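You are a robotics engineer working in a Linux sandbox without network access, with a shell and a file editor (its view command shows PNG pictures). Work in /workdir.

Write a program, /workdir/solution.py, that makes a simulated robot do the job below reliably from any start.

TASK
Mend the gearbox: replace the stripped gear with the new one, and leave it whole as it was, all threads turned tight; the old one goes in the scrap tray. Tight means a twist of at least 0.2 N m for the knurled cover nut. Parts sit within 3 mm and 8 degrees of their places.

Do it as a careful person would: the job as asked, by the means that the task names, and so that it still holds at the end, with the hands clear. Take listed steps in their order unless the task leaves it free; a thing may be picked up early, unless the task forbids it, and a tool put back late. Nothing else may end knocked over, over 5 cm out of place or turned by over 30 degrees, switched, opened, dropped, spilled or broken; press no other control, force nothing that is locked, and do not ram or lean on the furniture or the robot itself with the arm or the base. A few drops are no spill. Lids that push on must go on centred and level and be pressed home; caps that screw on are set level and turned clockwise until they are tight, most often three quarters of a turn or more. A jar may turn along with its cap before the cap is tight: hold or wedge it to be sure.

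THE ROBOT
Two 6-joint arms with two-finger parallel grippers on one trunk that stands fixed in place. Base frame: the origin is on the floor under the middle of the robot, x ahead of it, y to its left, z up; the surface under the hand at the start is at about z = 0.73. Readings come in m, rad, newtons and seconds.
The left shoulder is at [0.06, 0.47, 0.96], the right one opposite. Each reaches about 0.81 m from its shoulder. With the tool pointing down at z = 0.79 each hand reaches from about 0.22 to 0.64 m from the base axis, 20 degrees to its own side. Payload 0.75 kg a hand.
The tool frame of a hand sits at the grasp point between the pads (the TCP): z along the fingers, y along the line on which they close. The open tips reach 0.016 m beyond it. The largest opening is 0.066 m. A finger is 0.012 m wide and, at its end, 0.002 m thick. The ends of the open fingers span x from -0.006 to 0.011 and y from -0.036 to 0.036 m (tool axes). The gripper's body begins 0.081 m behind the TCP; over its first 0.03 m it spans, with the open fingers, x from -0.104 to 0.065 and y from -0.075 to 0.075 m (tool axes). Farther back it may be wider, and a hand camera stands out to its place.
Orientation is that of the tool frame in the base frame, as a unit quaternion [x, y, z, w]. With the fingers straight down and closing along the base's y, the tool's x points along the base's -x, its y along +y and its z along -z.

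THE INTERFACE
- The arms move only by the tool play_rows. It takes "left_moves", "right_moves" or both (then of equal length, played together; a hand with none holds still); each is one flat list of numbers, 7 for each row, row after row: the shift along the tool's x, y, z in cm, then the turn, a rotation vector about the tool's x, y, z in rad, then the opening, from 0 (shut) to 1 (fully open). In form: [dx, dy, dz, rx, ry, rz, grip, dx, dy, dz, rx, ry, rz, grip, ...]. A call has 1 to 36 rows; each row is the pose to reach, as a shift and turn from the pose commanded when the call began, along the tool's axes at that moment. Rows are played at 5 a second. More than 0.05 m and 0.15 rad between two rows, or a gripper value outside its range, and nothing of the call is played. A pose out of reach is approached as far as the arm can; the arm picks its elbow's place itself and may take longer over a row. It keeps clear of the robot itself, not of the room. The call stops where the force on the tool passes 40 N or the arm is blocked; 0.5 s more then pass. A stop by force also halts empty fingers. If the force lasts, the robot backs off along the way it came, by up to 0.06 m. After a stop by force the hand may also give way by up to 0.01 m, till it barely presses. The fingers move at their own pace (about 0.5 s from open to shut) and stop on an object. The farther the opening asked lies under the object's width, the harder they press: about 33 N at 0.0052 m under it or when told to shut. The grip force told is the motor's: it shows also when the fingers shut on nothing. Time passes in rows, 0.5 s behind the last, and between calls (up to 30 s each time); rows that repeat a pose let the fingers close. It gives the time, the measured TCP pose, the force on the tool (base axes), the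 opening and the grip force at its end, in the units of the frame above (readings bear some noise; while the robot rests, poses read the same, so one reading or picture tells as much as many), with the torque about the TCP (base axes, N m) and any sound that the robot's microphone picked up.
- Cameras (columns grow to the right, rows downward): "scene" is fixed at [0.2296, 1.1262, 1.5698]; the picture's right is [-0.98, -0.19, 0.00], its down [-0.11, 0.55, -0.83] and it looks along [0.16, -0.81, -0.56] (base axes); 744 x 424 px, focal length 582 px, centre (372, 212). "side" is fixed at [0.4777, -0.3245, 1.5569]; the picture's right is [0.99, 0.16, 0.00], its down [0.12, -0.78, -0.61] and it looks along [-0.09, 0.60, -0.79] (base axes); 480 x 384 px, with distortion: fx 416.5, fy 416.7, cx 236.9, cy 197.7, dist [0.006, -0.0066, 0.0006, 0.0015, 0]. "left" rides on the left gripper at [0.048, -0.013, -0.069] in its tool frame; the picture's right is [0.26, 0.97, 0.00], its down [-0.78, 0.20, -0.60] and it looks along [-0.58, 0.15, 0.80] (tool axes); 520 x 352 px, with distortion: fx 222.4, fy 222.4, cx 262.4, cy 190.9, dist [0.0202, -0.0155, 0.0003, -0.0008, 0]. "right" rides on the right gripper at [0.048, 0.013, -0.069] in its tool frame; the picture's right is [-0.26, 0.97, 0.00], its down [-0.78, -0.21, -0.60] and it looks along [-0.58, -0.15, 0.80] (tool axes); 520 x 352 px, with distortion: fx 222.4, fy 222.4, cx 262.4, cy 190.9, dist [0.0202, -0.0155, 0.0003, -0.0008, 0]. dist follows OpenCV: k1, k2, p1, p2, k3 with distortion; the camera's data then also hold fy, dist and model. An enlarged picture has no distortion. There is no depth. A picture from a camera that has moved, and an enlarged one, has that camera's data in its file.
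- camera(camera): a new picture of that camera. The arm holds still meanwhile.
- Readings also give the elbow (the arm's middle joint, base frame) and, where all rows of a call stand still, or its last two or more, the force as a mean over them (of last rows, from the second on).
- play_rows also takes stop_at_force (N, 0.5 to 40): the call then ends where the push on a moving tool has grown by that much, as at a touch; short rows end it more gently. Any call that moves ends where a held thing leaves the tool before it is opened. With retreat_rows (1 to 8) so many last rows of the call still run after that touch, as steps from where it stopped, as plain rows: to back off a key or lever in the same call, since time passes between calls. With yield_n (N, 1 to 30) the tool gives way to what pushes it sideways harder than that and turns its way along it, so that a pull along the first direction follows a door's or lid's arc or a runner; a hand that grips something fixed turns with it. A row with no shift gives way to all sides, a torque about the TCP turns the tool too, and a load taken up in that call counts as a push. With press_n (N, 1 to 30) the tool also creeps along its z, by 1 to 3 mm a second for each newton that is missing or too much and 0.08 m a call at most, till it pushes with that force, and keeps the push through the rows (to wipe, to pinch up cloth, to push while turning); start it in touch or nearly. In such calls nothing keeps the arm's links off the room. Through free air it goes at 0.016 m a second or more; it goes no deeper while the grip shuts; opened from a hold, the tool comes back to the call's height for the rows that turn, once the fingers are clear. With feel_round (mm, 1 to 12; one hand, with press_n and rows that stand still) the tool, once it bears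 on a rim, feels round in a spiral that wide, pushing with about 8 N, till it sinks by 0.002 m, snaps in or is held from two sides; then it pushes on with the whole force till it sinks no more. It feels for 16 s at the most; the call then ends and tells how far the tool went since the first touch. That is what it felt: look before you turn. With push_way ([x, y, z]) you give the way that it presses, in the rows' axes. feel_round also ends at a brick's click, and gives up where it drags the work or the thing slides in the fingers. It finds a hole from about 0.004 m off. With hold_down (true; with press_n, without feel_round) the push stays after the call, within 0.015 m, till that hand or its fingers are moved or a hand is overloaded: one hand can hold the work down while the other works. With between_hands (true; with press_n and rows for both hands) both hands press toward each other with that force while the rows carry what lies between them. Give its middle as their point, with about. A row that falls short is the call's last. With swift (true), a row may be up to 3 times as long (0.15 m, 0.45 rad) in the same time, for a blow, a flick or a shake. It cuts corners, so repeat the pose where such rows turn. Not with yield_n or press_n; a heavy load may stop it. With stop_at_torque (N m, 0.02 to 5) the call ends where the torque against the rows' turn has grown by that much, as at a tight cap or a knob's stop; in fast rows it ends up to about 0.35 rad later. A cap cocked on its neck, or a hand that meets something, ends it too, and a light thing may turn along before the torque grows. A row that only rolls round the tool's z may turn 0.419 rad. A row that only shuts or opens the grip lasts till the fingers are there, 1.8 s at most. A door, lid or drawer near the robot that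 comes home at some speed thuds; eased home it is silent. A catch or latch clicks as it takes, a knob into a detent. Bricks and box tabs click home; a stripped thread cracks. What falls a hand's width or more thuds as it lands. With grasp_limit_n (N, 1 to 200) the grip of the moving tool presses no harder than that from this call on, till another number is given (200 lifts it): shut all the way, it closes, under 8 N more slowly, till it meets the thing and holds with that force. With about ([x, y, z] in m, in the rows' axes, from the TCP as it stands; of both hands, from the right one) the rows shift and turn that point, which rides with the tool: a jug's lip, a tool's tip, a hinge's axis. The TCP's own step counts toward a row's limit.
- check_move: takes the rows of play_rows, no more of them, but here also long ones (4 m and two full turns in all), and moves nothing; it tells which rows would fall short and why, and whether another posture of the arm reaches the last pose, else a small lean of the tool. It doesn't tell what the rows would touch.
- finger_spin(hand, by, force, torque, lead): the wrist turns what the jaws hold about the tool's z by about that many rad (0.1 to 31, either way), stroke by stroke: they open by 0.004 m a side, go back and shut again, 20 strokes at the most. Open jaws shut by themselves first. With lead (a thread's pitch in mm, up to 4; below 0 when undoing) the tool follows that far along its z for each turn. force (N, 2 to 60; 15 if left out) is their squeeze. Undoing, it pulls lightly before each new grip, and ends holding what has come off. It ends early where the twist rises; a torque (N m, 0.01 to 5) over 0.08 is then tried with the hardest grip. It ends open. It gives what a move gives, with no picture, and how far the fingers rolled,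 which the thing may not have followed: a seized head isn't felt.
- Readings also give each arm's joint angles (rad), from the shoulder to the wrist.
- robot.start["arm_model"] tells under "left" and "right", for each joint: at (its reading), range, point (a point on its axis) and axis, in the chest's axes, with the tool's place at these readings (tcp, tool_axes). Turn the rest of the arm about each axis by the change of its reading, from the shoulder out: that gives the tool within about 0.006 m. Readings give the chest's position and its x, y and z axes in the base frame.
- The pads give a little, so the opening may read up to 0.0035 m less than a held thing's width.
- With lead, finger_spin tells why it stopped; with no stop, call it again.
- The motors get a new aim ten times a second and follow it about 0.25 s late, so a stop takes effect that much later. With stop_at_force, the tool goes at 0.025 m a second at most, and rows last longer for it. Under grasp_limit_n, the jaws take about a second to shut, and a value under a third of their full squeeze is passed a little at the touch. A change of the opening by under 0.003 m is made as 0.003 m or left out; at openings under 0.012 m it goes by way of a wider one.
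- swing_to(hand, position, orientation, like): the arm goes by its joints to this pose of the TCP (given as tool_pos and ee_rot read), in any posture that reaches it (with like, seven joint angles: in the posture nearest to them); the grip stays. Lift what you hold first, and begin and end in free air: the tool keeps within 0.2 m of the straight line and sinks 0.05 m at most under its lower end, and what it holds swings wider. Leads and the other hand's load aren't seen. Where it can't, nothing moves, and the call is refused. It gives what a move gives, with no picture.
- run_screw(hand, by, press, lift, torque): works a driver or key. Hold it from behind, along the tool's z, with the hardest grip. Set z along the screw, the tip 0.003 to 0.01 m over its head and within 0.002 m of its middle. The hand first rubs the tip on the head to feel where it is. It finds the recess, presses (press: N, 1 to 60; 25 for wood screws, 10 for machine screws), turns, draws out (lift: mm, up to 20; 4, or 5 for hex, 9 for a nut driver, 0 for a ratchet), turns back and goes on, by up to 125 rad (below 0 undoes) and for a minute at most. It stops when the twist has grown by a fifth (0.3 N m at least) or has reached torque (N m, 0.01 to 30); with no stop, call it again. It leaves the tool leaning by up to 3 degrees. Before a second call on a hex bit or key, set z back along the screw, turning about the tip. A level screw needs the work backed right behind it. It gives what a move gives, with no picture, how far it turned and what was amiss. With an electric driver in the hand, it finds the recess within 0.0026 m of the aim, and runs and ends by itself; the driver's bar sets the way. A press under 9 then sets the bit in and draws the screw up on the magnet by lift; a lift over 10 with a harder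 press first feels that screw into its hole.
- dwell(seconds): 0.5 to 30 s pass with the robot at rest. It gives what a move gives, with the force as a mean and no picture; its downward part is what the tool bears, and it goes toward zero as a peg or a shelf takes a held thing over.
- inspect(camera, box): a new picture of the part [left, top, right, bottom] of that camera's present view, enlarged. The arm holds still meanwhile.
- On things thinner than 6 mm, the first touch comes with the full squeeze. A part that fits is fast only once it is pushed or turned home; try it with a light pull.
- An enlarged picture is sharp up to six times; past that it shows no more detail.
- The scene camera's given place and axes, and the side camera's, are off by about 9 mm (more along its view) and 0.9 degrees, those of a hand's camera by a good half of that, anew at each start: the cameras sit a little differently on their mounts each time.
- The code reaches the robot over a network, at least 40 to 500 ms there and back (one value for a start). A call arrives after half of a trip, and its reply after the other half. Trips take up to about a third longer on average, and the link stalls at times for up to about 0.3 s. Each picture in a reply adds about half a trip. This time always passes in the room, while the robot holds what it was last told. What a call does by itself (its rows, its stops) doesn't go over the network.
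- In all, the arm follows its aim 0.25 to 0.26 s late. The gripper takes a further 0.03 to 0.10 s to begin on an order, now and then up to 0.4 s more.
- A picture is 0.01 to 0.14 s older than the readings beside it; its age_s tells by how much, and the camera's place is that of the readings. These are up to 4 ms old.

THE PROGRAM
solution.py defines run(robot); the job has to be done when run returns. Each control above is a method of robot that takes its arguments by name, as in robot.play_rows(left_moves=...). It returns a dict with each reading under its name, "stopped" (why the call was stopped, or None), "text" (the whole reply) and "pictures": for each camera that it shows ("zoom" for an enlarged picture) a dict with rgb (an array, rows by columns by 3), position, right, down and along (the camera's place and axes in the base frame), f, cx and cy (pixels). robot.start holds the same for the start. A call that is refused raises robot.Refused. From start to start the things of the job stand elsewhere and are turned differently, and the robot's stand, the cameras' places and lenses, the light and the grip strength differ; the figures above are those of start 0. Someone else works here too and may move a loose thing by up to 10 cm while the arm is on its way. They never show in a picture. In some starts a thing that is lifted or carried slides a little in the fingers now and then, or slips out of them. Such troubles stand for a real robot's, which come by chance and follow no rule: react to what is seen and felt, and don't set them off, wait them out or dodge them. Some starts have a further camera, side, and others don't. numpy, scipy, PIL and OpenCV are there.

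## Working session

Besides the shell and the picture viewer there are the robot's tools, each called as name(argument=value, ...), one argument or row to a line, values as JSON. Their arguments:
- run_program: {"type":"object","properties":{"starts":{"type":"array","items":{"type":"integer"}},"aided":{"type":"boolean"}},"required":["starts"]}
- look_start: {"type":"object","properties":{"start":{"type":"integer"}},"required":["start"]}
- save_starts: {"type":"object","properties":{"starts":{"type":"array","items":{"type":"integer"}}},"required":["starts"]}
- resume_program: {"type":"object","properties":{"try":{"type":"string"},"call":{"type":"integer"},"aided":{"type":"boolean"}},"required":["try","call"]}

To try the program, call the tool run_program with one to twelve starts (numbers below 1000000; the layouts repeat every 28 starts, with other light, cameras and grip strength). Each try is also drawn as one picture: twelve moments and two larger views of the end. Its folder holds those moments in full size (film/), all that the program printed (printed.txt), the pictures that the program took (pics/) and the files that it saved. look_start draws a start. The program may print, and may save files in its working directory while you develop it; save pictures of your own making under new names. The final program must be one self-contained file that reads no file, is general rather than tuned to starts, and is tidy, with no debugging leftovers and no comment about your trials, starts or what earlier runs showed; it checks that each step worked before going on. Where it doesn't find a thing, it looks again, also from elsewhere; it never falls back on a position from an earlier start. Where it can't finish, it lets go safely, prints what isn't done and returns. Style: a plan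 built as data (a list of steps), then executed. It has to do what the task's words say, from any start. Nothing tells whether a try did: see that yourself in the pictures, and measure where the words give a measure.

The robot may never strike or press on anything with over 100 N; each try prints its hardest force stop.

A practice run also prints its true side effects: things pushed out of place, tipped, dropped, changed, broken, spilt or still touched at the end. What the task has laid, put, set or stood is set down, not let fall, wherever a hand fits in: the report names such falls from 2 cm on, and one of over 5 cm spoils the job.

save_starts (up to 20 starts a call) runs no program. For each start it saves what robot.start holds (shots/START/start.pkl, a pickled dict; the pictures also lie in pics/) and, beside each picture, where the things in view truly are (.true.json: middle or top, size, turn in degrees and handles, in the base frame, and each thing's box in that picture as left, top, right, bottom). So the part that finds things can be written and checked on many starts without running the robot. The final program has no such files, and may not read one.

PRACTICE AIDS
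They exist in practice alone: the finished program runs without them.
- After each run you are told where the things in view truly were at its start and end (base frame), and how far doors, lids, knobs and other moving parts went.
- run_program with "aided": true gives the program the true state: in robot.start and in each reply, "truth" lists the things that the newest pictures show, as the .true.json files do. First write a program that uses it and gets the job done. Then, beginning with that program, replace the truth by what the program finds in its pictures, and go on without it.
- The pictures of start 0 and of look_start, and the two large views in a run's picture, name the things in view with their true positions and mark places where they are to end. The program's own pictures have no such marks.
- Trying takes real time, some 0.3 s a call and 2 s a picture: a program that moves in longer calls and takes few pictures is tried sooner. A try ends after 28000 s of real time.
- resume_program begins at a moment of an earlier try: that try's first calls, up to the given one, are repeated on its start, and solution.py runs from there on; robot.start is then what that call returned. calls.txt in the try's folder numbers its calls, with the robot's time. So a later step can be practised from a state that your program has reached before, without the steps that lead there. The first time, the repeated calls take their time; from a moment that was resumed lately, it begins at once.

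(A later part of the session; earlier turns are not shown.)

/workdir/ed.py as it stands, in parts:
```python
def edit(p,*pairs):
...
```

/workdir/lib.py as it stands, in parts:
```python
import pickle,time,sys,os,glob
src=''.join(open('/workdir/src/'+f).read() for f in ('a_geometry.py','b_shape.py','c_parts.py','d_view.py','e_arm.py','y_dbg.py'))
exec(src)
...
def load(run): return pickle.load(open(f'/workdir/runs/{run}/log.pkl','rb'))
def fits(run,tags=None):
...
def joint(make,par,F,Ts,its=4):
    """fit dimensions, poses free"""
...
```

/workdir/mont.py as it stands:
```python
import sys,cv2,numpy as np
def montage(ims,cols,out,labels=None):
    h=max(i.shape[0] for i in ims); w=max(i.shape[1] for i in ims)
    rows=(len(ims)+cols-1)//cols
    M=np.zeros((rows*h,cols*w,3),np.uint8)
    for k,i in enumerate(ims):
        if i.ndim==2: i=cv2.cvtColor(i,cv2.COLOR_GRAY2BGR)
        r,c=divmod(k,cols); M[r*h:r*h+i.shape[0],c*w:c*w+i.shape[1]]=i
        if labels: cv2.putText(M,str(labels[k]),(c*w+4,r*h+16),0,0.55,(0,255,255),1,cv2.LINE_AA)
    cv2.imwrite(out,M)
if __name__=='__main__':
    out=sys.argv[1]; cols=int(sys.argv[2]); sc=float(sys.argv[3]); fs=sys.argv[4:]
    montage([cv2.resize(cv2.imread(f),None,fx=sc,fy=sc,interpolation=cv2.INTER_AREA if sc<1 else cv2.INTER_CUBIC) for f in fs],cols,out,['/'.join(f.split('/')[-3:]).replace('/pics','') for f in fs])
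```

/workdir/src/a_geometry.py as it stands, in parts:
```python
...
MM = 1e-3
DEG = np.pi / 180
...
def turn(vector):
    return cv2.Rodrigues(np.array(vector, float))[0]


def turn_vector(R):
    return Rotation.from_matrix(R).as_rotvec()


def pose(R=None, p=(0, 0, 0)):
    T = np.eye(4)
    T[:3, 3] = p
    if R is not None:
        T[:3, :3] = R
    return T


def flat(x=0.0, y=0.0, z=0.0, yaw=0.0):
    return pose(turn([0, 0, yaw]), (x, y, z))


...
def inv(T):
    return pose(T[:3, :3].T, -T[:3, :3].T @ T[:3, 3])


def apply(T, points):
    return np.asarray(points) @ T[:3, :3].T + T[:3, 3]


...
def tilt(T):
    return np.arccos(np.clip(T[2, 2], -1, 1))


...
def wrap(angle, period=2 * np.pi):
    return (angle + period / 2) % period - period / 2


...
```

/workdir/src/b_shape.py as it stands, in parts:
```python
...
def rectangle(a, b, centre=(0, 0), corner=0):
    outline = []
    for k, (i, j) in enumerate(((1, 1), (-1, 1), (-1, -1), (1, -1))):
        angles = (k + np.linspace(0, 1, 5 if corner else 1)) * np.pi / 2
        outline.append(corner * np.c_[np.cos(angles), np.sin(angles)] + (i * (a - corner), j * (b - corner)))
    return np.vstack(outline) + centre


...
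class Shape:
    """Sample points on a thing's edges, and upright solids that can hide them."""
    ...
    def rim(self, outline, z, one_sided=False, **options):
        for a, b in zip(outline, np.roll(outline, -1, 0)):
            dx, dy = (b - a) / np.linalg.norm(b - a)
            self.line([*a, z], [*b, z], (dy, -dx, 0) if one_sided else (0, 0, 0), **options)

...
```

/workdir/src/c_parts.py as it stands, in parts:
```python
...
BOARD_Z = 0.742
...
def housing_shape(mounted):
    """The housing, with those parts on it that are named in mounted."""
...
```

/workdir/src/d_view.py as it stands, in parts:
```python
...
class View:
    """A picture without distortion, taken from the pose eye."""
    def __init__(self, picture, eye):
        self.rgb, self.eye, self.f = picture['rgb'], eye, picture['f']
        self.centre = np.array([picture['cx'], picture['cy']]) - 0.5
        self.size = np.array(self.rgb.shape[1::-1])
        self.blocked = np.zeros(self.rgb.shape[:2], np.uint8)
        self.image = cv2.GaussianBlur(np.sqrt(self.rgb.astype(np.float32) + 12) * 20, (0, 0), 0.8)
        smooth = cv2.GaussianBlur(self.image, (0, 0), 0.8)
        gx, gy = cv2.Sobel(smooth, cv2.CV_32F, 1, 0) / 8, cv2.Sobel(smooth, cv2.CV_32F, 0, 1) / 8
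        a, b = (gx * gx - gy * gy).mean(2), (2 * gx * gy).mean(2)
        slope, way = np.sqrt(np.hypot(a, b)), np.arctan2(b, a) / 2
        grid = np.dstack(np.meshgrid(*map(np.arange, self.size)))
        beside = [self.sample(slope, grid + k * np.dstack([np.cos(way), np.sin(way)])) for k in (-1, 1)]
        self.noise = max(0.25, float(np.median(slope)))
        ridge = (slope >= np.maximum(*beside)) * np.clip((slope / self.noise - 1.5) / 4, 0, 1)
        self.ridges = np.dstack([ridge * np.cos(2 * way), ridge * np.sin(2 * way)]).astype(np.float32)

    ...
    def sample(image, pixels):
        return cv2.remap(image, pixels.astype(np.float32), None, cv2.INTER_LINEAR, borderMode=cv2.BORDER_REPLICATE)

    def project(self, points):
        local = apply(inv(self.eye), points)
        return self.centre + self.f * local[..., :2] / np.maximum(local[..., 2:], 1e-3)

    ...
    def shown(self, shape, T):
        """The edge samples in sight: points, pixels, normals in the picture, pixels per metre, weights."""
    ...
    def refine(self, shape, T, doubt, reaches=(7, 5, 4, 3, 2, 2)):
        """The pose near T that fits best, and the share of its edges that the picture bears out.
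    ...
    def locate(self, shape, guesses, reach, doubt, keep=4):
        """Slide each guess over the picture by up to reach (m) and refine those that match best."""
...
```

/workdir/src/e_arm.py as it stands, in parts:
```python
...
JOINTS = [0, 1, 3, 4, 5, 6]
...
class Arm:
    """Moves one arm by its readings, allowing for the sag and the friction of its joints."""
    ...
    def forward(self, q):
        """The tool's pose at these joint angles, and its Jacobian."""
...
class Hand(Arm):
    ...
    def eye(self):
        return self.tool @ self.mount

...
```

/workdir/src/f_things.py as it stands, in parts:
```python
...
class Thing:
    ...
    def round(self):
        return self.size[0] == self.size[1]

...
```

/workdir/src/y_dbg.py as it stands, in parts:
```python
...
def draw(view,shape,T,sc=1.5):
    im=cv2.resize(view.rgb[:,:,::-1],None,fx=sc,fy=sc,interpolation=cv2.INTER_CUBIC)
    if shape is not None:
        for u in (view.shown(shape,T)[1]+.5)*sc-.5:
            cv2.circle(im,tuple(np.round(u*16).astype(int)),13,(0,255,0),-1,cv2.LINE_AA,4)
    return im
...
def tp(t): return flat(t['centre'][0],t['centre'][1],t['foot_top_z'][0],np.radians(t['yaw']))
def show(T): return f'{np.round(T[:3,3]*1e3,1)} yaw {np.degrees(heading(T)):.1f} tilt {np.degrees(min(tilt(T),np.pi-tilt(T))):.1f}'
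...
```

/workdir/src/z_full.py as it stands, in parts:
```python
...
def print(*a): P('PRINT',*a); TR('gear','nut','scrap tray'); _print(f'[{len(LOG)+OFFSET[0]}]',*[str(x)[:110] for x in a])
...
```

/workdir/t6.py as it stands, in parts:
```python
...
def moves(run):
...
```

```bash
cd /workdir && cat > t8.py <<'E'
from t6 import *
D={r:moves(r) for r in ('016_start0','016_start6','016_start16')}
ev=[]
for r,M in D.items():
    for m in M:
        Q=m['Q']
        if len(Q)<6 or np.abs(Q[-2]-Q[-3]).max()>1e-4 or np.abs(Q[-2]-Q[-1]).max()<1e-4: continue
        A=m['A']; T,J=A.forward(m['q'])
        way=np.where(np.abs(Q[-2]-Q[-1])>1e-4,np.sign(Q[-2]-Q[-1]),0)
        ev.append(((r,m['s']),way,J,Q[-2]-m['q'],m['q']-m['q0'],m['n']))
def test(gs=0,gp=0,ge=0,p0=(1.5,12,6,3,3,3),s0=-9,v0=(5,2),qs=(1,30),qp=(.3,5),R=1,verbose=False):
    st={}; errs=[]; small=[]
    for key,way,J,lag,dq,n in ev:
        if key not in st: st[key]=[np.array([0,s0,3,0,0,0])*1e-3,np.array(p0)*1e-3,np.tile(np.diag(np.array(v0)*1e-3)**2,(6,1,1))]
        sag,play,V=st[key]
        g=np.array([0,gs*J[2,1],ge*J[2,2],0,0,0])*1e-3; h_=np.array([0,gp*abs(J[2,1]),0,0,0,0])*1e-3
        miss=(lag-sag-g-way*(play+h_))*(way!=0)
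        e=J[:3]@miss*1e3; travel=min(np.abs(dq).max(),.2)
        (small if travel<.1 else errs).append([np.hypot(*e[:2]),abs(e[2])])
        if abs(e[2])>3 and travel<.1: continue
        for j in range(6):
            V[j]+=np.diag(np.array([qs[0]+qs[1]*travel,qp[0]+qp[1]*travel])*1e-3)**2
            if way[j]:
                h=np.array([1,way[j]]); gain=V[j]@h/(h@V[j]@h+(R*1e-3)**2)
                sag[j]+=gain[0]*miss[j]; play[j]+=gain[1]*miss[j]; V[j]-=np.outer(gain,h@V[j])
    return 'big',np.round(np.percentile(errs,[50,75,90],axis=0).T,2).tolist(),'small',np.round(np.percentile(small,[50,75,90],axis=0).T,2).tolist()
print(len(ev))
print('now',test())
B=dict(gs=50,gp=25,ge=28,p0=(2,2.5,5,1.5,2.5,2),s0=0)
print('model',test(**B))
for qs in ((.3,5),(.5,10),(1,10),(1,30)):
  for qp in ((.1,0),(.3,5)):
    for R in (1,2,3): print(qs,qp,R,test(**B,qs=qs,qp=qp,R=R,v0=(5,1)))
E
python3 t8.py
```

```text
441
now ('big', [[1.64, 2.39, 2.99], [1.63, 3.58, 6.07]], 'small', [[0.94, 1.48, 2.24], [1.1, 2.18, 5.63]])
model ('big', [[1.56, 2.21, 2.75], [1.17, 2.18, 3.18]], 'small', [[0.87, 1.43, 2.25], [1.02, 1.85, 2.83]])
(0.3, 5) (0.1, 0) 1 ('big', [[1.3, 1.99, 2.44], [1.07, 1.95, 2.73]], 'small', [[0.86, 1.37, 2.06], [0.88, 1.59, 2.83]])
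(0.3, 5) (0.1, 0) 2 ('big', [[1.19, 1.76, 2.42], [1.02, 1.68, 2.58]], 'small', [[0.88, 1.43, 1.94], [0.76, 1.43, 2.5]])
(0.3, 5) (0.1, 0) 3 ('big', [[1.13, 1.67, 2.26], [1.0, 1.7, 2.58]], 'small', [[0.92, 1.41, 1.99], [0.75, 1.5, 2.39]])
(0.3, 5) (0.3, 5) 1 ('big', [[1.57, 2.15, 2.85], [1.27, 2.31, 3.5]], 'small', [[1.02, 1.59, 2.33], [0.96, 1.9, 3.31]])
(0.3, 5) (0.3, 5) 2 ('big', [[1.31, 1.93, 2.56], [1.15, 2.08, 3.13]], 'small', [[1.02, 1.52, 2.28], [0.83, 1.67, 3.11]])
(0.3, 5) (0.3, 5) 3 ('big', [[1.24, 1.82, 2.32], [1.11, 1.91, 2.89]], 'small', [[0.99, 1.52, 2.26], [0.85, 1.62, 2.83]])
(0.5, 10) (0.1, 0) 1 ('big', [[1.36, 2.03, 2.63], [0.99, 1.85, 2.85]], 'small', [[0.86, 1.36, 1.97], [0.91, 1.64, 2.62]])
(0.5, 10) (0.1, 0) 2 ('big', [[1.28, 1.83, 2.43], [1.04, 1.57, 2.8]], 'small', [[0.86, 1.36, 1.95], [0.79, 1.56, 2.6]])
(0.5, 10) (0.1, 0) 3 ('big', [[1.19, 1.74, 2.42], [0.99, 1.64, 2.75]], 'small', [[0.91, 1.36, 1.88], [0.74, 1.48, 2.24]])
(0.5, 10) (0.3, 5) 1 ('big', [[1.47, 2.17, 2.68], [1.28, 2.16, 3.4]], 'small', [[0.95, 1.51, 2.22], [0.98, 1.86, 3.21]])
(0.5, 10) (0.3, 5) 2 ('big', [[1.36, 2.06, 2.46], [1.19, 2.08, 2.91]], 'small', [[0.94, 1.46, 2.1], [0.85, 1.69, 3.17]])
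(0.5, 10) (0.3, 5) 3 ('big', [[1.26, 1.84, 2.43], [1.04, 1.94, 2.67]], 'small', [[0.96, 1.41, 2.0], [0.82, 1.6, 2.83]])
(1, 10) (0.1, 0) 1 ('big', [[1.36, 2.06, 2.66], [0.99, 1.9, 3.24]], 'small', [[0.88, 1.36, 2.08], [0.94, 1.76, 2.56]])
(1, 10) (0.1, 0) 2 ('big', [[1.31, 1.84, 2.5], [1.08, 1.72, 2.94]], 'small', [[0.87, 1.38, 1.99], [0.9, 1.58, 2.63]])
(1, 10) (0.1, 0) 3 ('big', [[1.26, 1.78, 2.49], [1.06, 1.7, 2.91]], 'small', [[0.88, 1.39, 1.92], [0.81, 1.55, 2.35]])
(1, 10) (0.3, 5) 1 ('big', [[1.55, 2.21, 2.77], [1.3, 2.25, 3.53]], 'small', [[0.91, 1.52, 2.25], [0.99, 1.93, 3.13]])
(1, 10) (0.3, 5) 2 ('big', [[1.4, 2.13, 2.49], [1.2, 2.1, 2.86]], 'small', [[0.88, 1.44, 2.01], [0.85, 1.75, 3.0]])
(1, 10) (0.3, 5) 3 ('big', [[1.24, 1.9, 2.38], [1.04, 2.06, 2.61]], 'small', [[0.94, 1.45, 2.02], [0.84, 1.62, 2.8]])
(1, 30) (0.1, 0) 1 ('big', [[1.55, 2.11, 2.72], [1.02, 1.87, 3.41]], 'small', [[0.88, 1.45, 2.06], [0.95, 1.8, 2.48]])
(1, 30) (0.1, 0) 2 ('big', [[1.45, 2.02, 2.67], [1.06, 1.85, 3.09]], 'small', [[0.83, 1.4, 1.97], [0.87, 1.65, 2.52]])
(1, 30) (0.1, 0) 3 ('big', [[1.34, 1.94, 2.61], [1.06, 1.81, 3.02]], 'small', [[0.85, 1.39, 1.97], [0.81, 1.61, 2.33]])
(1, 30) (0.3, 5) 1 ('big', [[1.56, 2.17, 2.75], [1.17, 2.1, 3.18]], 'small', [[0.87, 1.39, 2.15], [1.02, 1.83, 2.7]])
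(1, 30) (0.3, 5) 2 ('big', [[1.49, 2.12, 2.61], [1.13, 2.03, 2.93]], 'small', [[0.84, 1.43, 2.09], [0.93, 1.72, 2.7]])
(1, 30) (0.3, 5) 3 ('big', [[1.44, 2.04, 2.46], [1.11, 1.98, 2.81]], 'small', [[0.87, 1.39, 2.01], [0.91, 1.67, 2.73]])
```

```bash
cd /workdir && cat > t9.py <<'E'
from lib import *
run=sys.argv[1]; a,b=int(sys.argv[2]),int(sys.argv[3])
d=load(run)
class R: start=d['start']
arms={s:Arm(R,s) for s in('left','right')}
for i,(name,kw,o,x) in enumerate(d['log']):
    if name!='play_rows' or not a<=i+1<=b: continue
    s='left' if 'left_moves' in kw else 'right'; A=arms[s]
    q=np.array(o[s+'_joint angles']); T=A.forward(q[JOINTS]*A.mirror)[0]
    Rr=Rotation.from_quat(o[s+'_ee_rot']).as_matrix()
    print(i+1,q,np.round((o[s+'_tool_pos']-T[:3,3])*1e3,1),np.round(turn_vector(Rr@T[:3,:3].T)*1e3,1))
E
python3 t9.py 016_start6 24 52; python3 - <<'E'
import pickle
d=pickle.load(open('/workdir/runs/016_start6/log.pkl','rb'))
print(d['log'][34][2]['text'])
print(d['start']['arm_model']['left'])
E
```

```text
24 [ 0.801  0.7    0.     1.166 -0.003  1.297  1.197] [ 0.4 -0.3 -0. ] [ 0.4 -0.3  0.8]
25 [ 0.801  0.7    0.     1.164 -0.003  1.297  2.   ] [ 0.3  0.2 -0.4] [ 1.  -1.5  0.3]
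27 [ 0.801  0.7    0.     1.157 -0.007  1.295 -1.993] [-0.4 -0.3 -0.7] [-0.3  0.9 -0.7]
29 [ 0.803  0.7    0.     1.161 -0.007  1.3   -0.003] [ 0.1  0.1 -0.3] [ 0.4 -0.7  1.6]
31 [ 0.803  0.7    0.     1.161 -0.003  1.297  1.192] [ 0.2  0.4 -0.3] [ 0.5  0.4 -0.4]
34 [ 0.803  0.7    0.     1.161 -0.003  1.297  1.192] [ 0.2  0.2 -0.5] [ 0.9 -1.6 -0.5]
35 [0.785 0.73  0.    1.161 0.03  1.271 1.171] [-0.1 -0.5  0.4] [-0.6 -2.5 -1.1]
36 [ 0.785  0.73   0.     1.162  0.03   1.267 -2.552] [-0.3 -0.1  0.3] [ 1.  -0.5 -1. ]
38 [ 0.782  0.742  0.     1.183  0.038  1.244 -2.562] [-0.3 -0.3  0.1] [-1.3  1.5 -1.4]
39 [ 0.785  0.742  0.     1.183  0.04   1.241 -2.553] [-0.6 -0.2 -0.4] [-0.3  0.4 -0. ]
40 [ 0.784  0.752  0.     1.171  0.04   1.25  -2.559] [-0.1 -0.1 -0.4] [-0.6 -0.9  1. ]
41 [ 0.784  0.752  0.     1.187  0.04   1.243 -2.559] [ 0.  -0.4 -0. ] [-0.5 -1.8  0.6]
42 [ 0.785  0.752  0.     1.187  0.042  1.241 -2.56 ] [ 0.2 -0.6  0.2] [-1.8 -1.3 -2.1]
43 [0.78  0.75  0.    1.187 0.035 1.258 2.531] [-0.1  0.1 -0.2] [ 2.4 -0.2  1.4]
44 [0.782 0.749 0.    1.187 0.035 1.246 2.546] [-0.2 -0.  -0.3] [ 0.5 -0.3  1.1]
45 [ 0.784  0.749  0.     1.182  0.031  1.246 -2.545] [-0.  -0.   0.2] [ 0.1  1.3 -0.1]
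47 [ 0.784  0.735  0.     1.203  0.04   1.232 -2.548] [ 0.3  0.2 -0.4] [ 0.9 -0.7 -0.5]
48 [ 0.784  0.731  0.     1.21   0.04   1.234 -2.548] [ 0.4 -0.1 -0.4] [-0.3 -0.4 -0.5]
49 [ 0.784  0.731  0.     1.203  0.042  1.243 -2.55 ] [ 0.6 -0.2  0.3] [-2.  -1.1  1.2]
50 [ 0.782  0.73   0.     1.203  0.044  1.243 -2.55 ] [ 0.4 -0.3 -0. ] [-2.  -1.5 -1.5]
51 [0.782 0.724 0.    1.21  0.033 1.234 2.543] [-0.4 -0.4 -0.7] [0.2 0.2 0.3]
52 [0.782 0.724 0.    1.21  0.033 1.237 2.55 ] [-0.3 -0.4 -0.6] [ 1.9 -0.1 -2.4]
t: 48.0
left_tool_pos: [0.4274, 0.0944, 0.8503]
left_ee_rot: [-0.196, 0.98, 0.0, -0.016]
left_force: [-0.1, -0.9, 1.6]
left_ft_torque: [0.18, 0.14, -0.01]
left_grip_width: 0.0369
left_grip_force: 0.0
left_joint angles: [0.785, 0.73, 0.0, 1.161, 0.03, 1.271, 1.171]
left_elbow: [0.233, 0.2969, 1.1438]
right_tool_pos: [0.278, -0.4202, 1.0493]
right_ee_rot: [-0.002, 1.0, 0.004, 0.005]
right_force: [-0.2, -0.9, -0.8]
right_ft_torque: [-0.04, 0.03, 0.04]
right_grip_width: 0.066
right_grip_force: 0.0
right_joint angles: [0.22, -0.456, 0.0, 2.047, 0.007, 1.538, 0.216]
right_elbow: [-0.0169, -0.4871, 1.2561]
left joints allow a turn about the tool's z of: [4.189, -1.745]
chest position: [0.0, -0.0, 0.9601]
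chest axes: [[1.0, 0.0, 0.0], [0.0, 1.0, 0.0], [0.0, 0.0, 1.0]]
{'at': [0.69796, 0.08273, 0.0, 1.51564, 0.00035, 1.55806, 0.69412], 'range': [[-3.05433, 3.05433], [-1.81514, 1.22173], [0.0, 0.0], [0.03491, 3.10669], [-3.05433, 3.05433], [-1.8326, 2.19911], [-3.05433, 3.05433]], 'point': [[0.06, 0.47, -0.0481], [0.06, 0.47, 0.0], [0.06, 0.47, 0.0], [0.1245, 0.4159, 0.2941], [0.2776, 0.2875, 0.2885], [0.3542, 0.2232, 0.2858], [0.353, 0.2242, 0.1811]], 'axis': [[0.0, 0.0, -1.0], [0.6426, 0.7662, 0.0], [0.0, 0.0, 0.0], [0.6426, 0.7662, 0.0], [-0.7659, 0.6424, 0.0276], [0.6426, 0.7662, -0.0004], [0.0116, -0.0092, 0.9999]], 'slides': [False, False, False, False, False, False, False], 'tcp': [0.352, 0.2251, 0.0861], 'tool_axes': [[-0.9999, 0.003, 0.0108], [0.0031, 1.0, 0.0092], [-0.0108, 0.0092, -0.9999]]}
```

```bash
cd /workdir && cat ed.py && cat > t10.py <<'E'
from lib import *
import itertools
def dataset():
    out=[]
    for run in ('016_start0','016_start6','016_start16'):
        for f in fits(run,'housing,new gear,cover,output gear,stripped gear,nut'):
            if f['q']<0.6: continue
            if f['tag']=='housing':
                c=[('nut','cover','output','middle'),('cover','output','middle'),('output','middle'),('middle',),()]
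                qs=[f['view'].refine(housing_shape(m),f['T'],(.001,.001,.01,.01),(2,2))[1] for m in c]
                m=c[int(np.argmin(np.abs(np.array(qs)-f['q'])))]; f['shape']=housing_shape(m); f['m']=m
            else: f['shape']={'new gear':middle_gear_shape,'stripped gear':middle_gear_shape,'cover':cover_shape,'output gear':output_gear_shape,'nut':nut_shape}[f['tag']]()
            f['run']=run; out.append(f)
    return out
def trial(F,locate,dpos,dyaw,dlean,drise,n=2,seed=0):
    rng=np.random.default_rng(seed); res=[]; t=time.time()
    for f in F:
        for k in range(n):
            T=f['T']; S=f['shape']; a=rng.uniform(0,6.3); r=dpos*np.sqrt(rng.uniform(.3,1))
            mid=apply(T,S.middle); R=turn([*rng.normal(0,dlean*DEG,2),rng.uniform(-dyaw,dyaw)*DEG])
            G=pose(R,mid-R@mid+np.array([r*np.cos(a),r*np.sin(a),rng.normal(0,drise)])*MM)@T
            turns=wrap(np.arange(0,S.period-1e-6,3*DEG),S.period) if S.period<1 else TURNS
            X,q=locate(f['view'],S,[G@flat(yaw=a) for a in turns],dpos*MM*1.1,(dpos*MM,.006,.05,.1))
            ok=np.linalg.norm(apply(X,S.middle)-mid)<2.5*MM
            res.append((f['tag'],ok,q,f['q'],f['run'][4:],f['n']))
    for tag in sorted({r[0] for r in res}):
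        R=[r for r in res if r[0]==tag]
        print(f'  {tag}: {sum(r[1] for r in R)}/{len(R)}',[(r[4][5:],r[5],round(r[2],2),round(r[3],2)) for r in R if not r[1]][:9])
    print('  time/fit %.2f'%((time.time()-t)/len(res)))
TURNS=(0,-.1,.1)
if __name__=='__main__':
    F=dataset(); print(len(F)); F=[f for f in F if f['tag']!='nut' or f['n']%7==0]
    trial(F,View.locate,15,8,1.5,3)
E
python3 t10.py
```

```text
def edit(p,*pairs):
    p='/workdir/src/'+p; s=open(p).read()
    for a,b in pairs:
        if isinstance(a,tuple):
            i=s.index(a[0]); j=s.index(a[1],i) if a[1] else len(s); s=s[:i]+b+s[j:]
        else:
            assert s.count(a)==1,(p,a,s.count(a)); s=s.replace(a,b)
    open(p,'w').write(s)
137
  cover: 11/26 [('0', 115, 0.7, 0.84), ('0', 115, 0.64, 0.84), ('0', 123, 0.37, 0.78), ('0', 123, 0.47, 0.78), ('0', 127, 0.63, 0.95), ('6', 152, 0.62, 0.83), ('6', 152, 0.6, 0.83), ('6', 161, 0.61, 0.86), ('6', 165, 0.67, 0.83)]
  housing: 54/66 [('0', 8, 0.63, 0.79), ('0', 21, 0.6, 0.77), ('0', 28, 0.41, 0.66), ('0', 30, 0.39, 0.71), ('0', 137, 0.42, 0.82), ('6', 32, 0.32, 0.75), ('16', 37, 0.44, 0.65), ('16', 40, 0.44, 0.63), ('16', 40, 0.32, 0.63)]
  new gear: 15/20 [('0', 205, 0.17, 0.74), ('0', 205, 0.88, 0.74), ('0', 312, 0.28, 0.73), ('0', 312, 0.87, 0.73), ('16', 17, 0.28, 0.8)]
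  nut: 7/8 [('6', 119, 0.15, 0.93)]
  output gear: 29/30 [('0', 162, 0.25, 0.94)]
  stripped gear: 37/40 [('0', 183, 0.28, 0.73), ('6', 541, 0.25, 0.65), ('16', 228, 0.21, 0.64)]
  time/fit 0.17
```

```bash
cd /workdir && cat > t11.py <<'E'
from t10 import *
import t10
def make(keep=6,per=2,reaches=(7,5,4,3,2,2),b0=2.0,div=25,npts=250,again=False):
  def locate(self, shape, guesses, reach, doubt):
        pixel = np.linalg.norm(apply(guesses[0], shape.middle) - self.eye[:3, 3]) / self.f
        step = max(b0 * pixel, reach / div)
        steps = np.arange(-int(reach / step) - 1, int(reach / step) + 2) * step
        shifts = np.dstack([*np.meshgrid(steps, steps), np.zeros((len(steps),) * 2)]).reshape(-1, 3)
        ridges = cv2.GaussianBlur(self.ridges * (self.blocked == 0)[..., None], (0, 0), step / pixel)
        matches = []
        for T in guesses:
            points, _, normals, _, weights = self.shown(shape, T)
            if weights.sum() < 20:
                continue
            k = slice(None, None, 1 + len(points) // npts)
            doubled = np.c_[normals[:, 0] ** 2 - normals[:, 1] ** 2, 2 * normals.prod(1)] * weights[:, None]
            scores = np.tensordot(self.sample(ridges, self.project(points[k] + shifts[:, None])), doubled[k]) / weights[k].sum()
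            grid = scores.reshape(len(steps), -1)
            peaks = np.nonzero(scores >= cv2.dilate(grid, np.ones((5, 5))).ravel())[0]
            matches += [(scores[i], flat(*shifts[i]) @ T) for i in peaks[np.argsort(-scores[peaks])[:per]]]
        matches.sort(key=lambda match: -match[0])
        fits = [self.refine(shape, T, doubt,reaches) for T in [guesses[0]] + [T for _, T in matches[:keep]]]
        best=max(fits, key=lambda fit: fit[1])
        if again:
            b2=make(3,3,reaches)(self,shape,[best[0]],6*MM,doubt)
            best=max(best,b2,key=lambda f:f[1])
        return best
  return locate
if __name__=='__main__':
    F=dataset(); F=[f for f in F if f['tag']!='nut' or f['n']%7==0]
    t10.TURNS=(0,-.07,.07,-.14,.14)
    for kw in (dict(),dict(reaches=(12,9,7,5,4,3,2,2)),dict(again=True),dict(b0=3,again=True,reaches=(12,9,7,5,4,3,2,2))):
        print(kw); trial(F,make(**kw),15,8,1.5,3)
E
python3 t11.py
```

```text
{}
  cover: 21/26 [('0', 115, 0.66, 0.84), ('6', 165, 0.9, 0.83), ('6', 262, 0.73, 0.65), ('6', 262, 0.73, 0.65), ('16', 173, 0.81, 0.8)]
  housing: 66/66 []
  new gear: 16/20 [('0', 205, 0.88, 0.74), ('0', 205, 0.88, 0.74), ('0', 312, 0.87, 0.73), ('0', 312, 0.87, 0.73)]
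  nut: 8/8 []
  output gear: 30/30 []
  stripped gear: 40/40 []
  time/fit 0.35
{'reaches': (12, 9, 7, 5, 4, 3, 2, 2)}
  cover: 20/26 [('0', 115, 0.73, 0.84), ('6', 152, 0.63, 0.83), ('6', 152, 0.64, 0.83), ('6', 165, 0.91, 0.83), ('6', 262, 0.73, 0.65), ('6', 262, 0.73, 0.65)]
  housing: 65/66 [('16', 40, 0.43, 0.63)]
  new gear: 16/20 [('0', 205, 0.88, 0.74), ('0', 205, 0.88, 0.74), ('0', 312, 0.87, 0.73), ('0', 312, 0.87, 0.73)]
  nut: 8/8 []
  output gear: 30/30 []
  stripped gear: 40/40 []
  time/fit 0.42
{'again': True}
  cover: 21/26 [('0', 115, 0.74, 0.84), ('6', 165, 0.91, 0.83), ('6', 262, 0.73, 0.65), ('6', 262, 0.74, 0.65), ('16', 173, 0.81, 0.8)]
  housing: 66/66 []
  new gear: 16/20 [('0', 205, 0.88, 0.74), ('0', 205, 0.88, 0.74), ('0', 312, 0.87, 0.73), ('0', 312, 0.87, 0.73)]
  nut: 8/8 []
  output gear: 30/30 []
  stripped gear: 40/40 []
  time/fit 0.41
{'b0': 3, 'again': True, 'reaches': (12, 9, 7, 5, 4, 3, 2, 2)}
  cover: 20/26 [('0', 115, 0.73, 0.84), ('6', 152, 0.69, 0.83), ('6', 152, 0.7, 0.83), ('6', 165, 0.67, 0.83), ('6', 262, 0.73, 0.65), ('6', 262, 0.74, 0.65)]
  housing: 65/66 [('16', 40, 0.43, 0.63)]
  new gear: 16/20 [('0', 205, 0.88, 0.74), ('0', 205, 0.88, 0.74), ('0', 312, 0.87, 0.73), ('0', 312, 0.87, 0.73)]
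  nut: 8/8 []
  output gear: 30/30 []
  stripped gear: 40/40 []
  time/fit 0.52
```

```bash
cd /workdir && python3 mont.py v/a.png 3 0.62 runs/016_start0/fit_115_cover.jpg runs/016_start6/fit_152_cover.jpg runs/016_start6/fit_165_cover.jpg runs/016_start16/fit_173_cover.jpg runs/016_start16/fit_192_cover.jpg runs/016_start0/fit_205_new.jpg;  grep -n "tray\|carry\|PRINT" runs/016_start0/log.txt | grep -v truth | awk -F'[][]' '$2>=185 && $2<=205' | cut -c1-120
```

```text
148:[185]  carry z 7.0 err [ 0.7 -3.   7.3] tilt 0.6 gap 13.3
149:[185] PRINT Trouble: something lies where the stripped gear was to go
163:[191]   fit tray q=0.63 [412. -18. 742.] yaw 126.0 tilt 0.0
```

View /workdir/v/a.png

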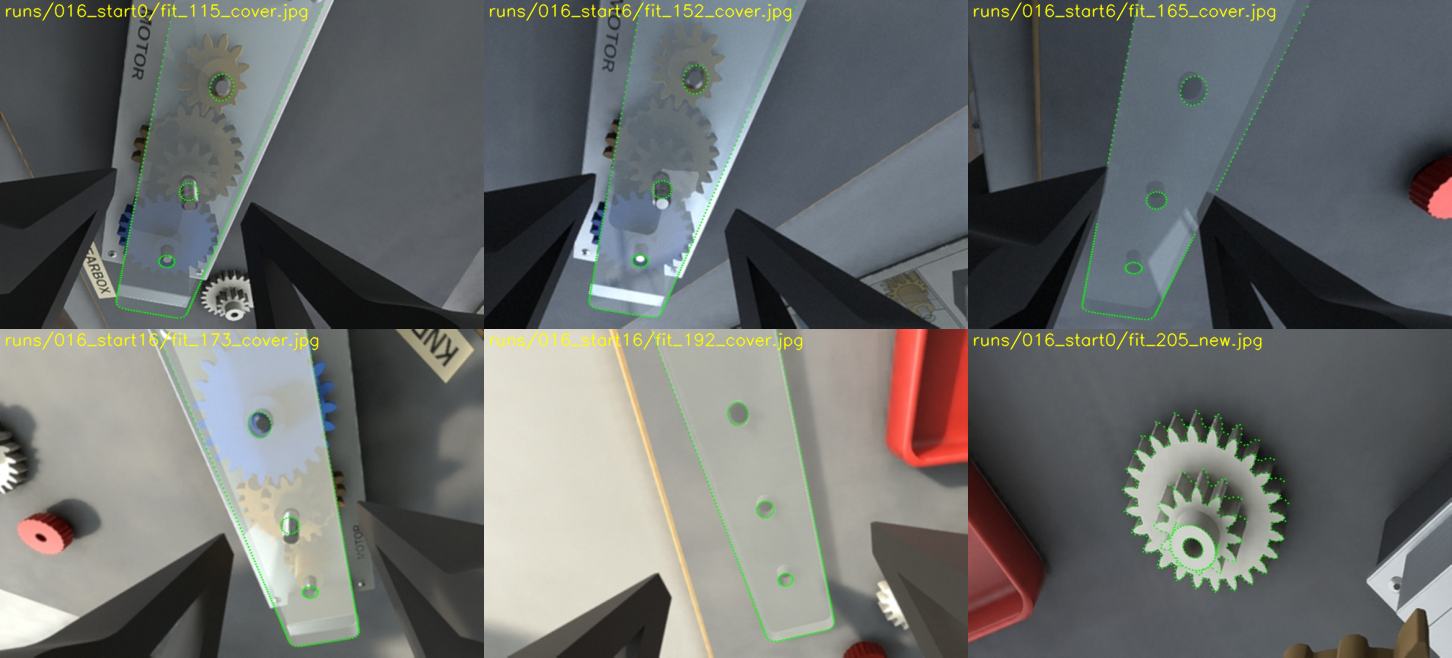

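```bash
cd /workdir && python3 - <<'E'
from ed import edit
edit('d_view.py',(('    def locate(self, shape',None),'''    def locate(self, shape, guesses, reach, doubt, keep=6):
        """Slide each guess about on its level by up to reach (m) and refine those that match best."""
        pixel = np.linalg.norm(apply(guesses[0], shape.middle) - self.eye[:3, 3]) / self.f
        step = max(2 * pixel, reach / 25)
        steps = np.arange(-int(reach / step) - 1, int(reach / step) + 2) * step
        shifts = np.array([(x, y, 0) for x in steps for y in steps])
        ridges = cv2.GaussianBlur(self.ridges * (self.blocked == 0)[..., None], (0, 0), step / pixel)
        matches = []
        for T in guesses:
            points, _, normals, _, weights = self.shown(shape, T)
            if weights.sum() < 20:
                continue
            k = slice(None, None, 1 + len(points) // 250)
            doubled = np.c_[normals[:, 0] ** 2 - normals[:, 1] ** 2, 2 * normals.prod(1)] * weights[:, None]
            scores = np.tensordot(self.sample(ridges, self.project(points[k] + shifts[:, None])), doubled[k])
            peaks = np.nonzero(scores >= cv2.dilate(scores.reshape(len(steps), -1), np.ones((5, 5))).ravel())[0]
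            matches += [(scores[i] / weights[k].sum(), flat(*shifts[i]) @ T)
                        for i in peaks[np.argsort(-scores[peaks])[:2]]]
        matches.sort(key=lambda match: -match[0])
        fits = [self.refine(shape, T, doubt) for T in [guesses[0]] + [T for _, T in matches[:keep]]]
        return max(fits, key=lambda fit: fit[1])


'''))
E
cat > t12.py <<'E'
from lib import *
def tinted(v,colour=(1,-.5,-.5),gain=160):
    t=np.log(v.rgb+np.float32(20))@np.float32(colour)
    g=np.clip(t/0.6,0,1)*gain+40
    w=View(dict(rgb=np.dstack([g]*3),f=v.f,cx=v.centre[0]+.5,cy=v.centre[1]+.5),v.eye); w.blocked=v.blocked
    return w
ims=[]
for run,ns in (('016_start6',(7,9,254,277)),('016_start0',(7,191,183)),('016_start16',(26,27,244,255,192))):
    for f in fits(run):
        if f['n'] in ns:
            v=f['view']; t=np.log(v.rgb+np.float32(20))@np.float32((1,-.5,-.5))
            g=np.clip(t/1.2*255,0,255).astype(np.uint8)
            ims.append(np.hstack([cv2.resize(v.rgb[:,:,::-1],None,fx=.48,fy=.48),cv2.resize(np.dstack([g]*3),None,fx=.48,fy=.48)]))
ims+= [ims[0]*0]*(-len(ims)%3)
cv2.imwrite('v/a.png',np.vstack([np.hstack(ims[i:i+3]) for i in range(0,len(ims),3)]))
E
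python3 t12.py
```

```text
(no output)
```

View /workdir/v/a.png

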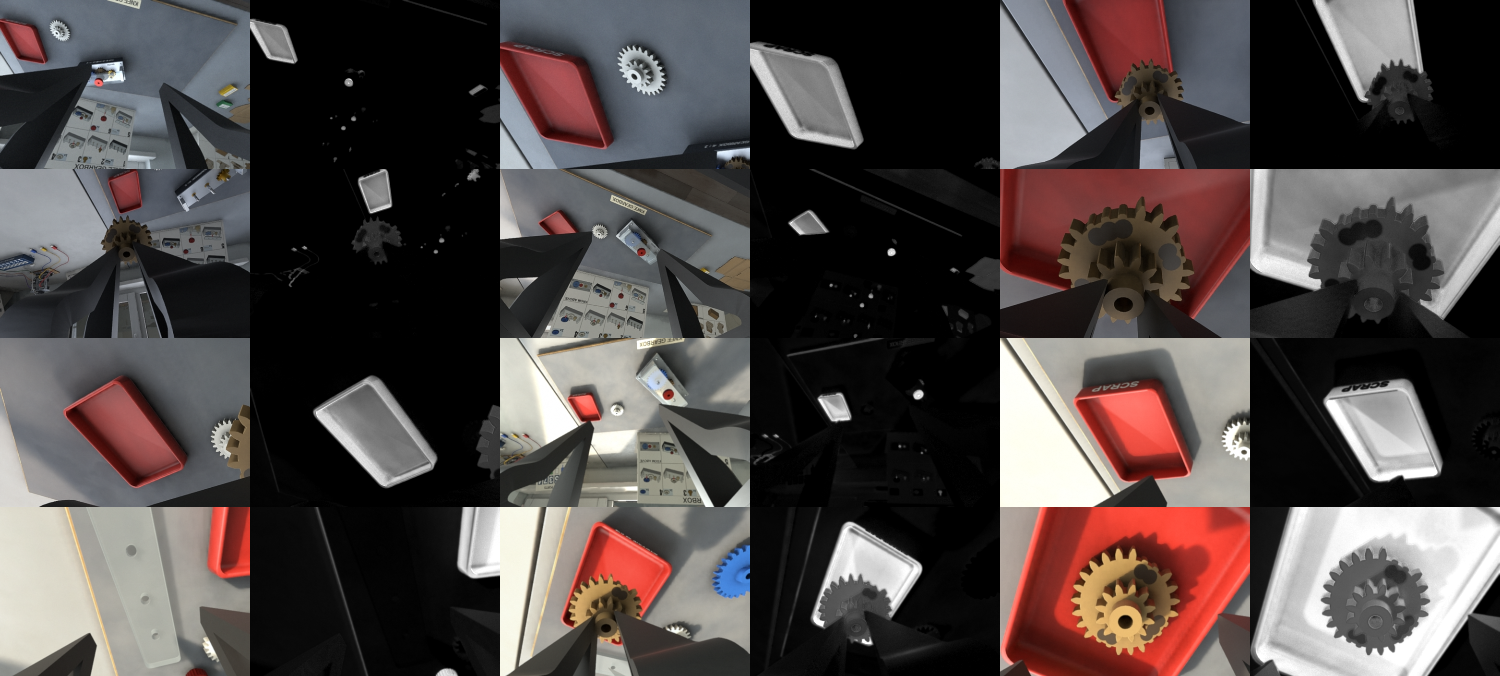

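```bash
cd /workdir && python3 - <<'E'
from ed import edit
edit('d_view.py',('''        self.image = cv2.GaussianBlur(np.sqrt(self.rgb.astype(np.float32) + 12) * 20, (0, 0), 0.8)
''','''        self.trace(np.sqrt(self.rgb.astype(np.float32) + 12) * 20)

    def tint(self, colour):
        return np.log(self.rgb + np.float32(20)) @ np.float32(colour)

    def trace_only(self, colour):
        """Keep only the outlines of what has this colour."""
        self.trace(np.dstack([40 * np.clip(self.tint(colour), 0.25, 0.6)] * 3))

    def trace(self, image):
        self.image = cv2.GaussianBlur(image, (0, 0), 0.8)
'''))
E
cat > t13.py <<'E'
from lib import *
def make(a=42.5,b=55,ta=1,r=6):
    s=Shape(np.pi); s.rim(rectangle(a,b,corner=r)[::-1],21.5,one_sided=True); s.rim(rectangle(a-ta,b-ta,corner=r),0.5,one_sided=True); return s
F=[];Ts=[]
for run in ('016_start6','016_start0','016_start16'):
    for f in fits(run,'wide,tray,board'):
        t=f['truth'].get('scrap tray')
        if not t: continue
        v=f['view']; v.trace_only((1,-.5,-.5)); G=tp(t)
        T,q=v.locate(make(),[G@flat(yaw=a) for a in (0,-.1,.1)],.035,(.035,.004,.02,.1))
        n=len(v.shown(make(),T)[0])
        print(run[4:],f['n'],f['tag'],f['side'][0],'q %.2f'%q,n,show(inv(G)@T))
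        if q>.6 and n>200: F.append(f);Ts.append(T)
par=joint(make,dict(a=42.5,b=55,ta=1,r=6),F,Ts)
ims=[cv2.resize(draw(f['view'],make(**par),T),None,fx=.6,fy=.6) for f,T in zip(F,Ts) if f['tag']=='tray'][:6]
ims+= [ims[0]*0]*(-len(ims)%3)
cv2.imwrite('v/a.png',np.vstack([np.hstack(ims[i:i+3]) for i in range(0,len(ims),3)]))
E
python3 t13.py | cut -c1-170 | awk 'NR<=30 || /\{/'
```

```text
start6 7 wide l q 0.79 237 [ -3.1   7.7 -13. ] yaw 3.3 tilt 2.5
start6 9 tray l q 0.83 240 [-5.5 16.4 -4. ] yaw 3.5 tilt 0.8
start6 13 board l q 0.89 248 [-0.3 21.2 -9.7] yaw 2.8 tilt 1.2
start6 16 board l q 0.96 150 [-6.5 23.1 -6.5] yaw 4.2 tilt 1.4
start6 20 wide l q 0.86 245 [-1.8 20.6 -9.7] yaw 3.0 tilt 1.3
start6 146 wide l q 0.84 257 [ -5.7  15.4 -15.3] yaw 3.0 tilt 2.2
start6 254 tray r q 0.99 107 [ 0.5 -0.4 -2.3] yaw 1.4 tilt 0.3
start6 260 wide r q 0.92 32 [-2.3  2.8  0. ] yaw 4.8 tilt 0.1
start6 263 tray r q 0.00 0 [0. 0. 0.] yaw 0.0 tilt 0.0
start6 264 tray r q 0.81 35 [  5.8 -16.2   0.1] yaw 1.0 tilt 0.1
start6 277 wide r q 0.55 188 [  9.7 -36.9   0. ] yaw 1.3 tilt 0.1
start6 278 tray r q 0.55 185 [  9.9 -36.1   0.1] yaw 1.5 tilt 0.5
start6 286 wide r q 0.82 115 [-26.4  -7.6  -0. ] yaw 2.7 tilt 0.0
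start6 298 wide r q 0.41 255 [-22.9 -33.2   0. ] yaw 1.8 tilt 0.3
start6 310 wide r q 0.42 253 [ 23.  -32.7   0. ] yaw 1.8 tilt 0.1
start6 323 wide r q 0.69 113 [ 18.9 -40.6  -0. ] yaw 1.9 tilt 0.1
start6 336 wide r q 0.95 54 [  1.8 -11.3  -0.1] yaw 3.8 tilt 0.0
start6 347 wide r q 0.57 184 [ -3.5 -37.2   0. ] yaw 2.0 tilt 0.3
start6 354 wide r q 0.87 109 [-26.6  -7.7  -0.1] yaw 2.9 tilt 0.1
start6 365 wide r q 0.41 255 [-22.8 -32.7   0. ] yaw 1.9 tilt 0.2
start6 376 wide r q 0.42 253 [ 22.9 -32.3   0. ] yaw 2.0 tilt 0.1
start6 388 wide r q 0.70 114 [ 19.8 -40.1   0. ] yaw 2.2 tilt 0.1
start6 401 wide r q 0.92 52 [  3.  -12.   -0.1] yaw 2.9 tilt 0.0
start6 413 wide r q 0.57 184 [ -3.4 -37.2  -0. ] yaw 1.9 tilt 0.2
start6 421 wide r q 0.85 112 [-26.8  -7.8  -0. ] yaw 3.1 tilt 0.1
start6 433 wide r q 0.40 255 [-22.4 -33.5   0. ] yaw 1.9 tilt 0.2
start6 445 wide r q 0.41 255 [ 23.2 -32.5   0. ] yaw 1.8 tilt 0.2
start6 458 wide r q 0.69 115 [ 19.4 -41.3  -0. ] yaw 1.6 tilt 0.1
start6 471 wide r q 0.94 53 [  2.2 -12.   -0.1] yaw 3.5 tilt 0.0
start6 482 wide r q 0.57 184 [ -3.3 -36.7  -0. ] yaw 2.0 tilt 0.3
[0.84 0.82 0.92 0.9  0.87 0.89 0.92 0.98 0.97 0.94 0.98 0.97 0.94 0.97 0.95 0.84 0.84] {'a': 43.49, 'b': 56.55, 'ta': 0.95, 'r': 7.84} [0.57 0.7  0.16 0.24]
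[0.81 0.81 0.87 0.85 0.84 0.84 0.93 0.98 0.97 0.95 0.97 0.97 0.95 0.97 0.96 0.86 0.83] {'a': 44.41, 'b': 57.84, 'ta': 0.78, 'r': 8.56} [0.57 0.7  0.17 0.25]
[0.78 0.77 0.83 0.82 0.8  0.81 0.93 0.95 0.93 0.91 0.94 0.94 0.91 0.93 0.92 0.85 0.81] {'a': 44.75, 'b': 58.94, 'ta': 0.55, 'r': 9.07} [0.59 0.73 0.19 0.29]
[0.76 0.73 0.81 0.8  0.77 0.79 0.94 0.95 0.92 0.9  0.92 0.92 0.9  0.92 0.91 0.82 0.8 ] {'a': 44.85, 'b': 58.94, 'ta': 0.37, 'r': 9.23} [0.27 1.   0.2  0.24]
```

View /workdir/v/a.png

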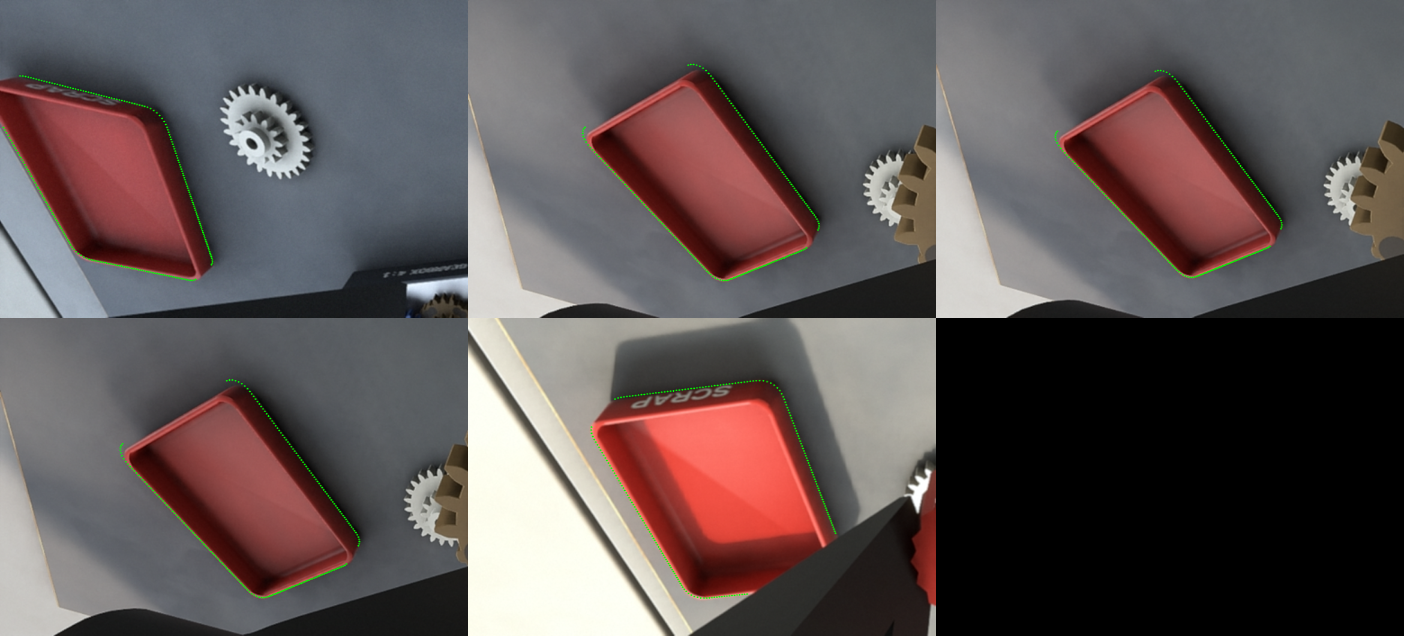

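```bash
cd /workdir && cat > t14.py <<'E'
from lib import *
F=[]
for run in ('016_start6','016_start0','016_start16'):
    for f in fits(run,'wide,tray,board'):
        t=f['truth'].get('scrap tray')
        if not t or (run=='016_start6' and f['n']>260) or (run=='016_start0' and f['n']>260): continue
        f['view'].trace_only((1,-.5,-.5)); f['G']=tp(t); f['run']=run; F.append(f)
def make(a=42.5,b=55,ta=1,r=6,h=21.5,h0=.5):
    s=Shape(np.pi); s.rim(rectangle(a,b,corner=r)[::-1],h,one_sided=True); s.rim(rectangle(a-ta,b-ta,corner=r),h0,one_sided=True); return s
G=[]
for f in F:
    T,q=f['view'].locate(make(),[f['G']@flat(yaw=a) for a in (0,-.1,.1)],.035,(.035,.004,.02,.1))
    if q>.6 and len(f['view'].shown(make(),T)[0])>150: f['T']=T; G.append(f)
for kw in (dict(),dict(ta=2),dict(ta=3),dict(ta=2,r=8),dict(ta=2,r=8,h=21),dict(ta=1,r=8,h=21,h0=1.5),dict(ta=3,r=8,a=42,b=54.5),dict(ta=1.5,r=7,a=42,b=54.5,h=21)):
    S=make(**kw); R=[f['view'].refine(S,f['T'],(.035,.008,.04,.1)) for f in G]
    print(kw,'q %.3f'%np.mean([q for T,q in R]),'z',np.round([(T[2,3]-BOARD_Z)*1e3 for T,q in R]).astype(int),'tilt',np.round([tilt(T)/DEG for T,q in R],1))
E
python3 t14.py
```

```text
{} q 0.924 z [-22 -11 -14 -15 -22 -12  -7 -10  -8  -3 -13  -7 -12 -13  -7  -7  -3 -17 -11 -10  -9 -10] tilt [3.1 2.2 1.5 1.2 1.6 2.7 2.7 2.2 2.5 1.9 3.3 1.8 2.8 3.4 3.2 0.4 0.2 4.  1.1 1.  0.4 0.3]
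{'ta': 2} q 0.921 z [-19  -8 -11 -12 -20 -10  -8  -9  -7  -3 -13  -6 -16 -11  -7  -4   0 -15  -8  -8  -6  -7] tilt [3.2 2.3 1.6 1.3 1.5 2.1 1.5 1.4 1.9 1.4 2.6 1.3 1.2 2.9 2.6 0.5 0.3 4.2 0.8 1.4 0.5 0.8]
{'ta': 3} q 0.902 z [-16  -5  -8 -10 -17  -9  -7 -12  -5  -3 -15  -5 -13 -10  -6  -1   3 -12  -6  -5  -3  -5] tilt [3.2 2.4 1.7 1.4 1.5 1.6 0.6 0.8 1.5 1.9 1.2 0.8 1.1 2.4 2.3 0.7 0.5 4.3 0.6 1.8 0.6 1.1]
{'ta': 2, 'r': 8} q 0.934 z [-19  -8 -11 -12 -20  -8  -5  -7  -5  -1 -11  -4  -9 -10  -5  -4   0 -15  -8  -8  -6  -7] tilt [3.2 2.3 1.6 1.3 1.6 2.6 2.3 1.8 2.2 1.8 3.  1.6 2.5 3.2 3.1 0.5 0.3 4.2 0.8 1.3 0.4 0.7]
{'ta': 2, 'r': 8, 'h': 21} q 0.934 z [-18  -7 -10 -11 -19  -7  -5  -7  -4   0 -10  -3  -8  -9  -4  -3   1 -14  -7  -7  -5  -6] tilt [3.3 2.5 1.7 1.5 1.7 2.4 1.9 1.5 2.  1.6 2.7 1.4 2.3 3.  2.9 0.6 0.4 4.2 0.7 1.5 0.5 0.8]
{'ta': 1, 'r': 8, 'h': 21, 'h0': 1.5} q 0.933 z [-19  -8 -11 -12 -20  -8  -5  -7  -5   0 -10  -4  -9 -10  -4  -5  -1 -15  -9  -9  -7  -8] tilt [3.4 2.6 1.8 1.6 1.8 2.6 2.2 1.7 2.2 1.8 2.9 1.5 2.4 3.2 3.1 0.5 0.4 3.9 0.8 1.6 0.4 0.6]
{'ta': 3, 'r': 8, 'a': 42, 'b': 54.5} q 0.926 z [-13  -2  -6  -7 -14  -5  -2  -4  -1   2  -7   0 -10  -6  -2   2   6  -9  -3  -2  -1  -1] tilt [3.3 2.6 1.8 1.5 1.6 1.8 1.3 1.  1.5 1.7 2.2 0.8 1.1 2.4 2.5 0.9 0.9 4.5 0.6 1.8 1.1 1.3]
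{'ta': 1.5, 'r': 7, 'a': 42, 'b': 54.5, 'h': 21} q 0.931 z [-16  -5  -9 -10 -17  -7  -3  -6  -3   2  -9  -2  -8  -8  -2  -2   3 -12  -6  -5  -4  -5] tilt [3.3 2.5 1.7 1.5 1.7 2.2 2.1 1.4 2.  1.6 2.6 1.4 2.1 3.  2.9 0.7 0.5 4.3 0.6 1.5 0.7 1. ]
```

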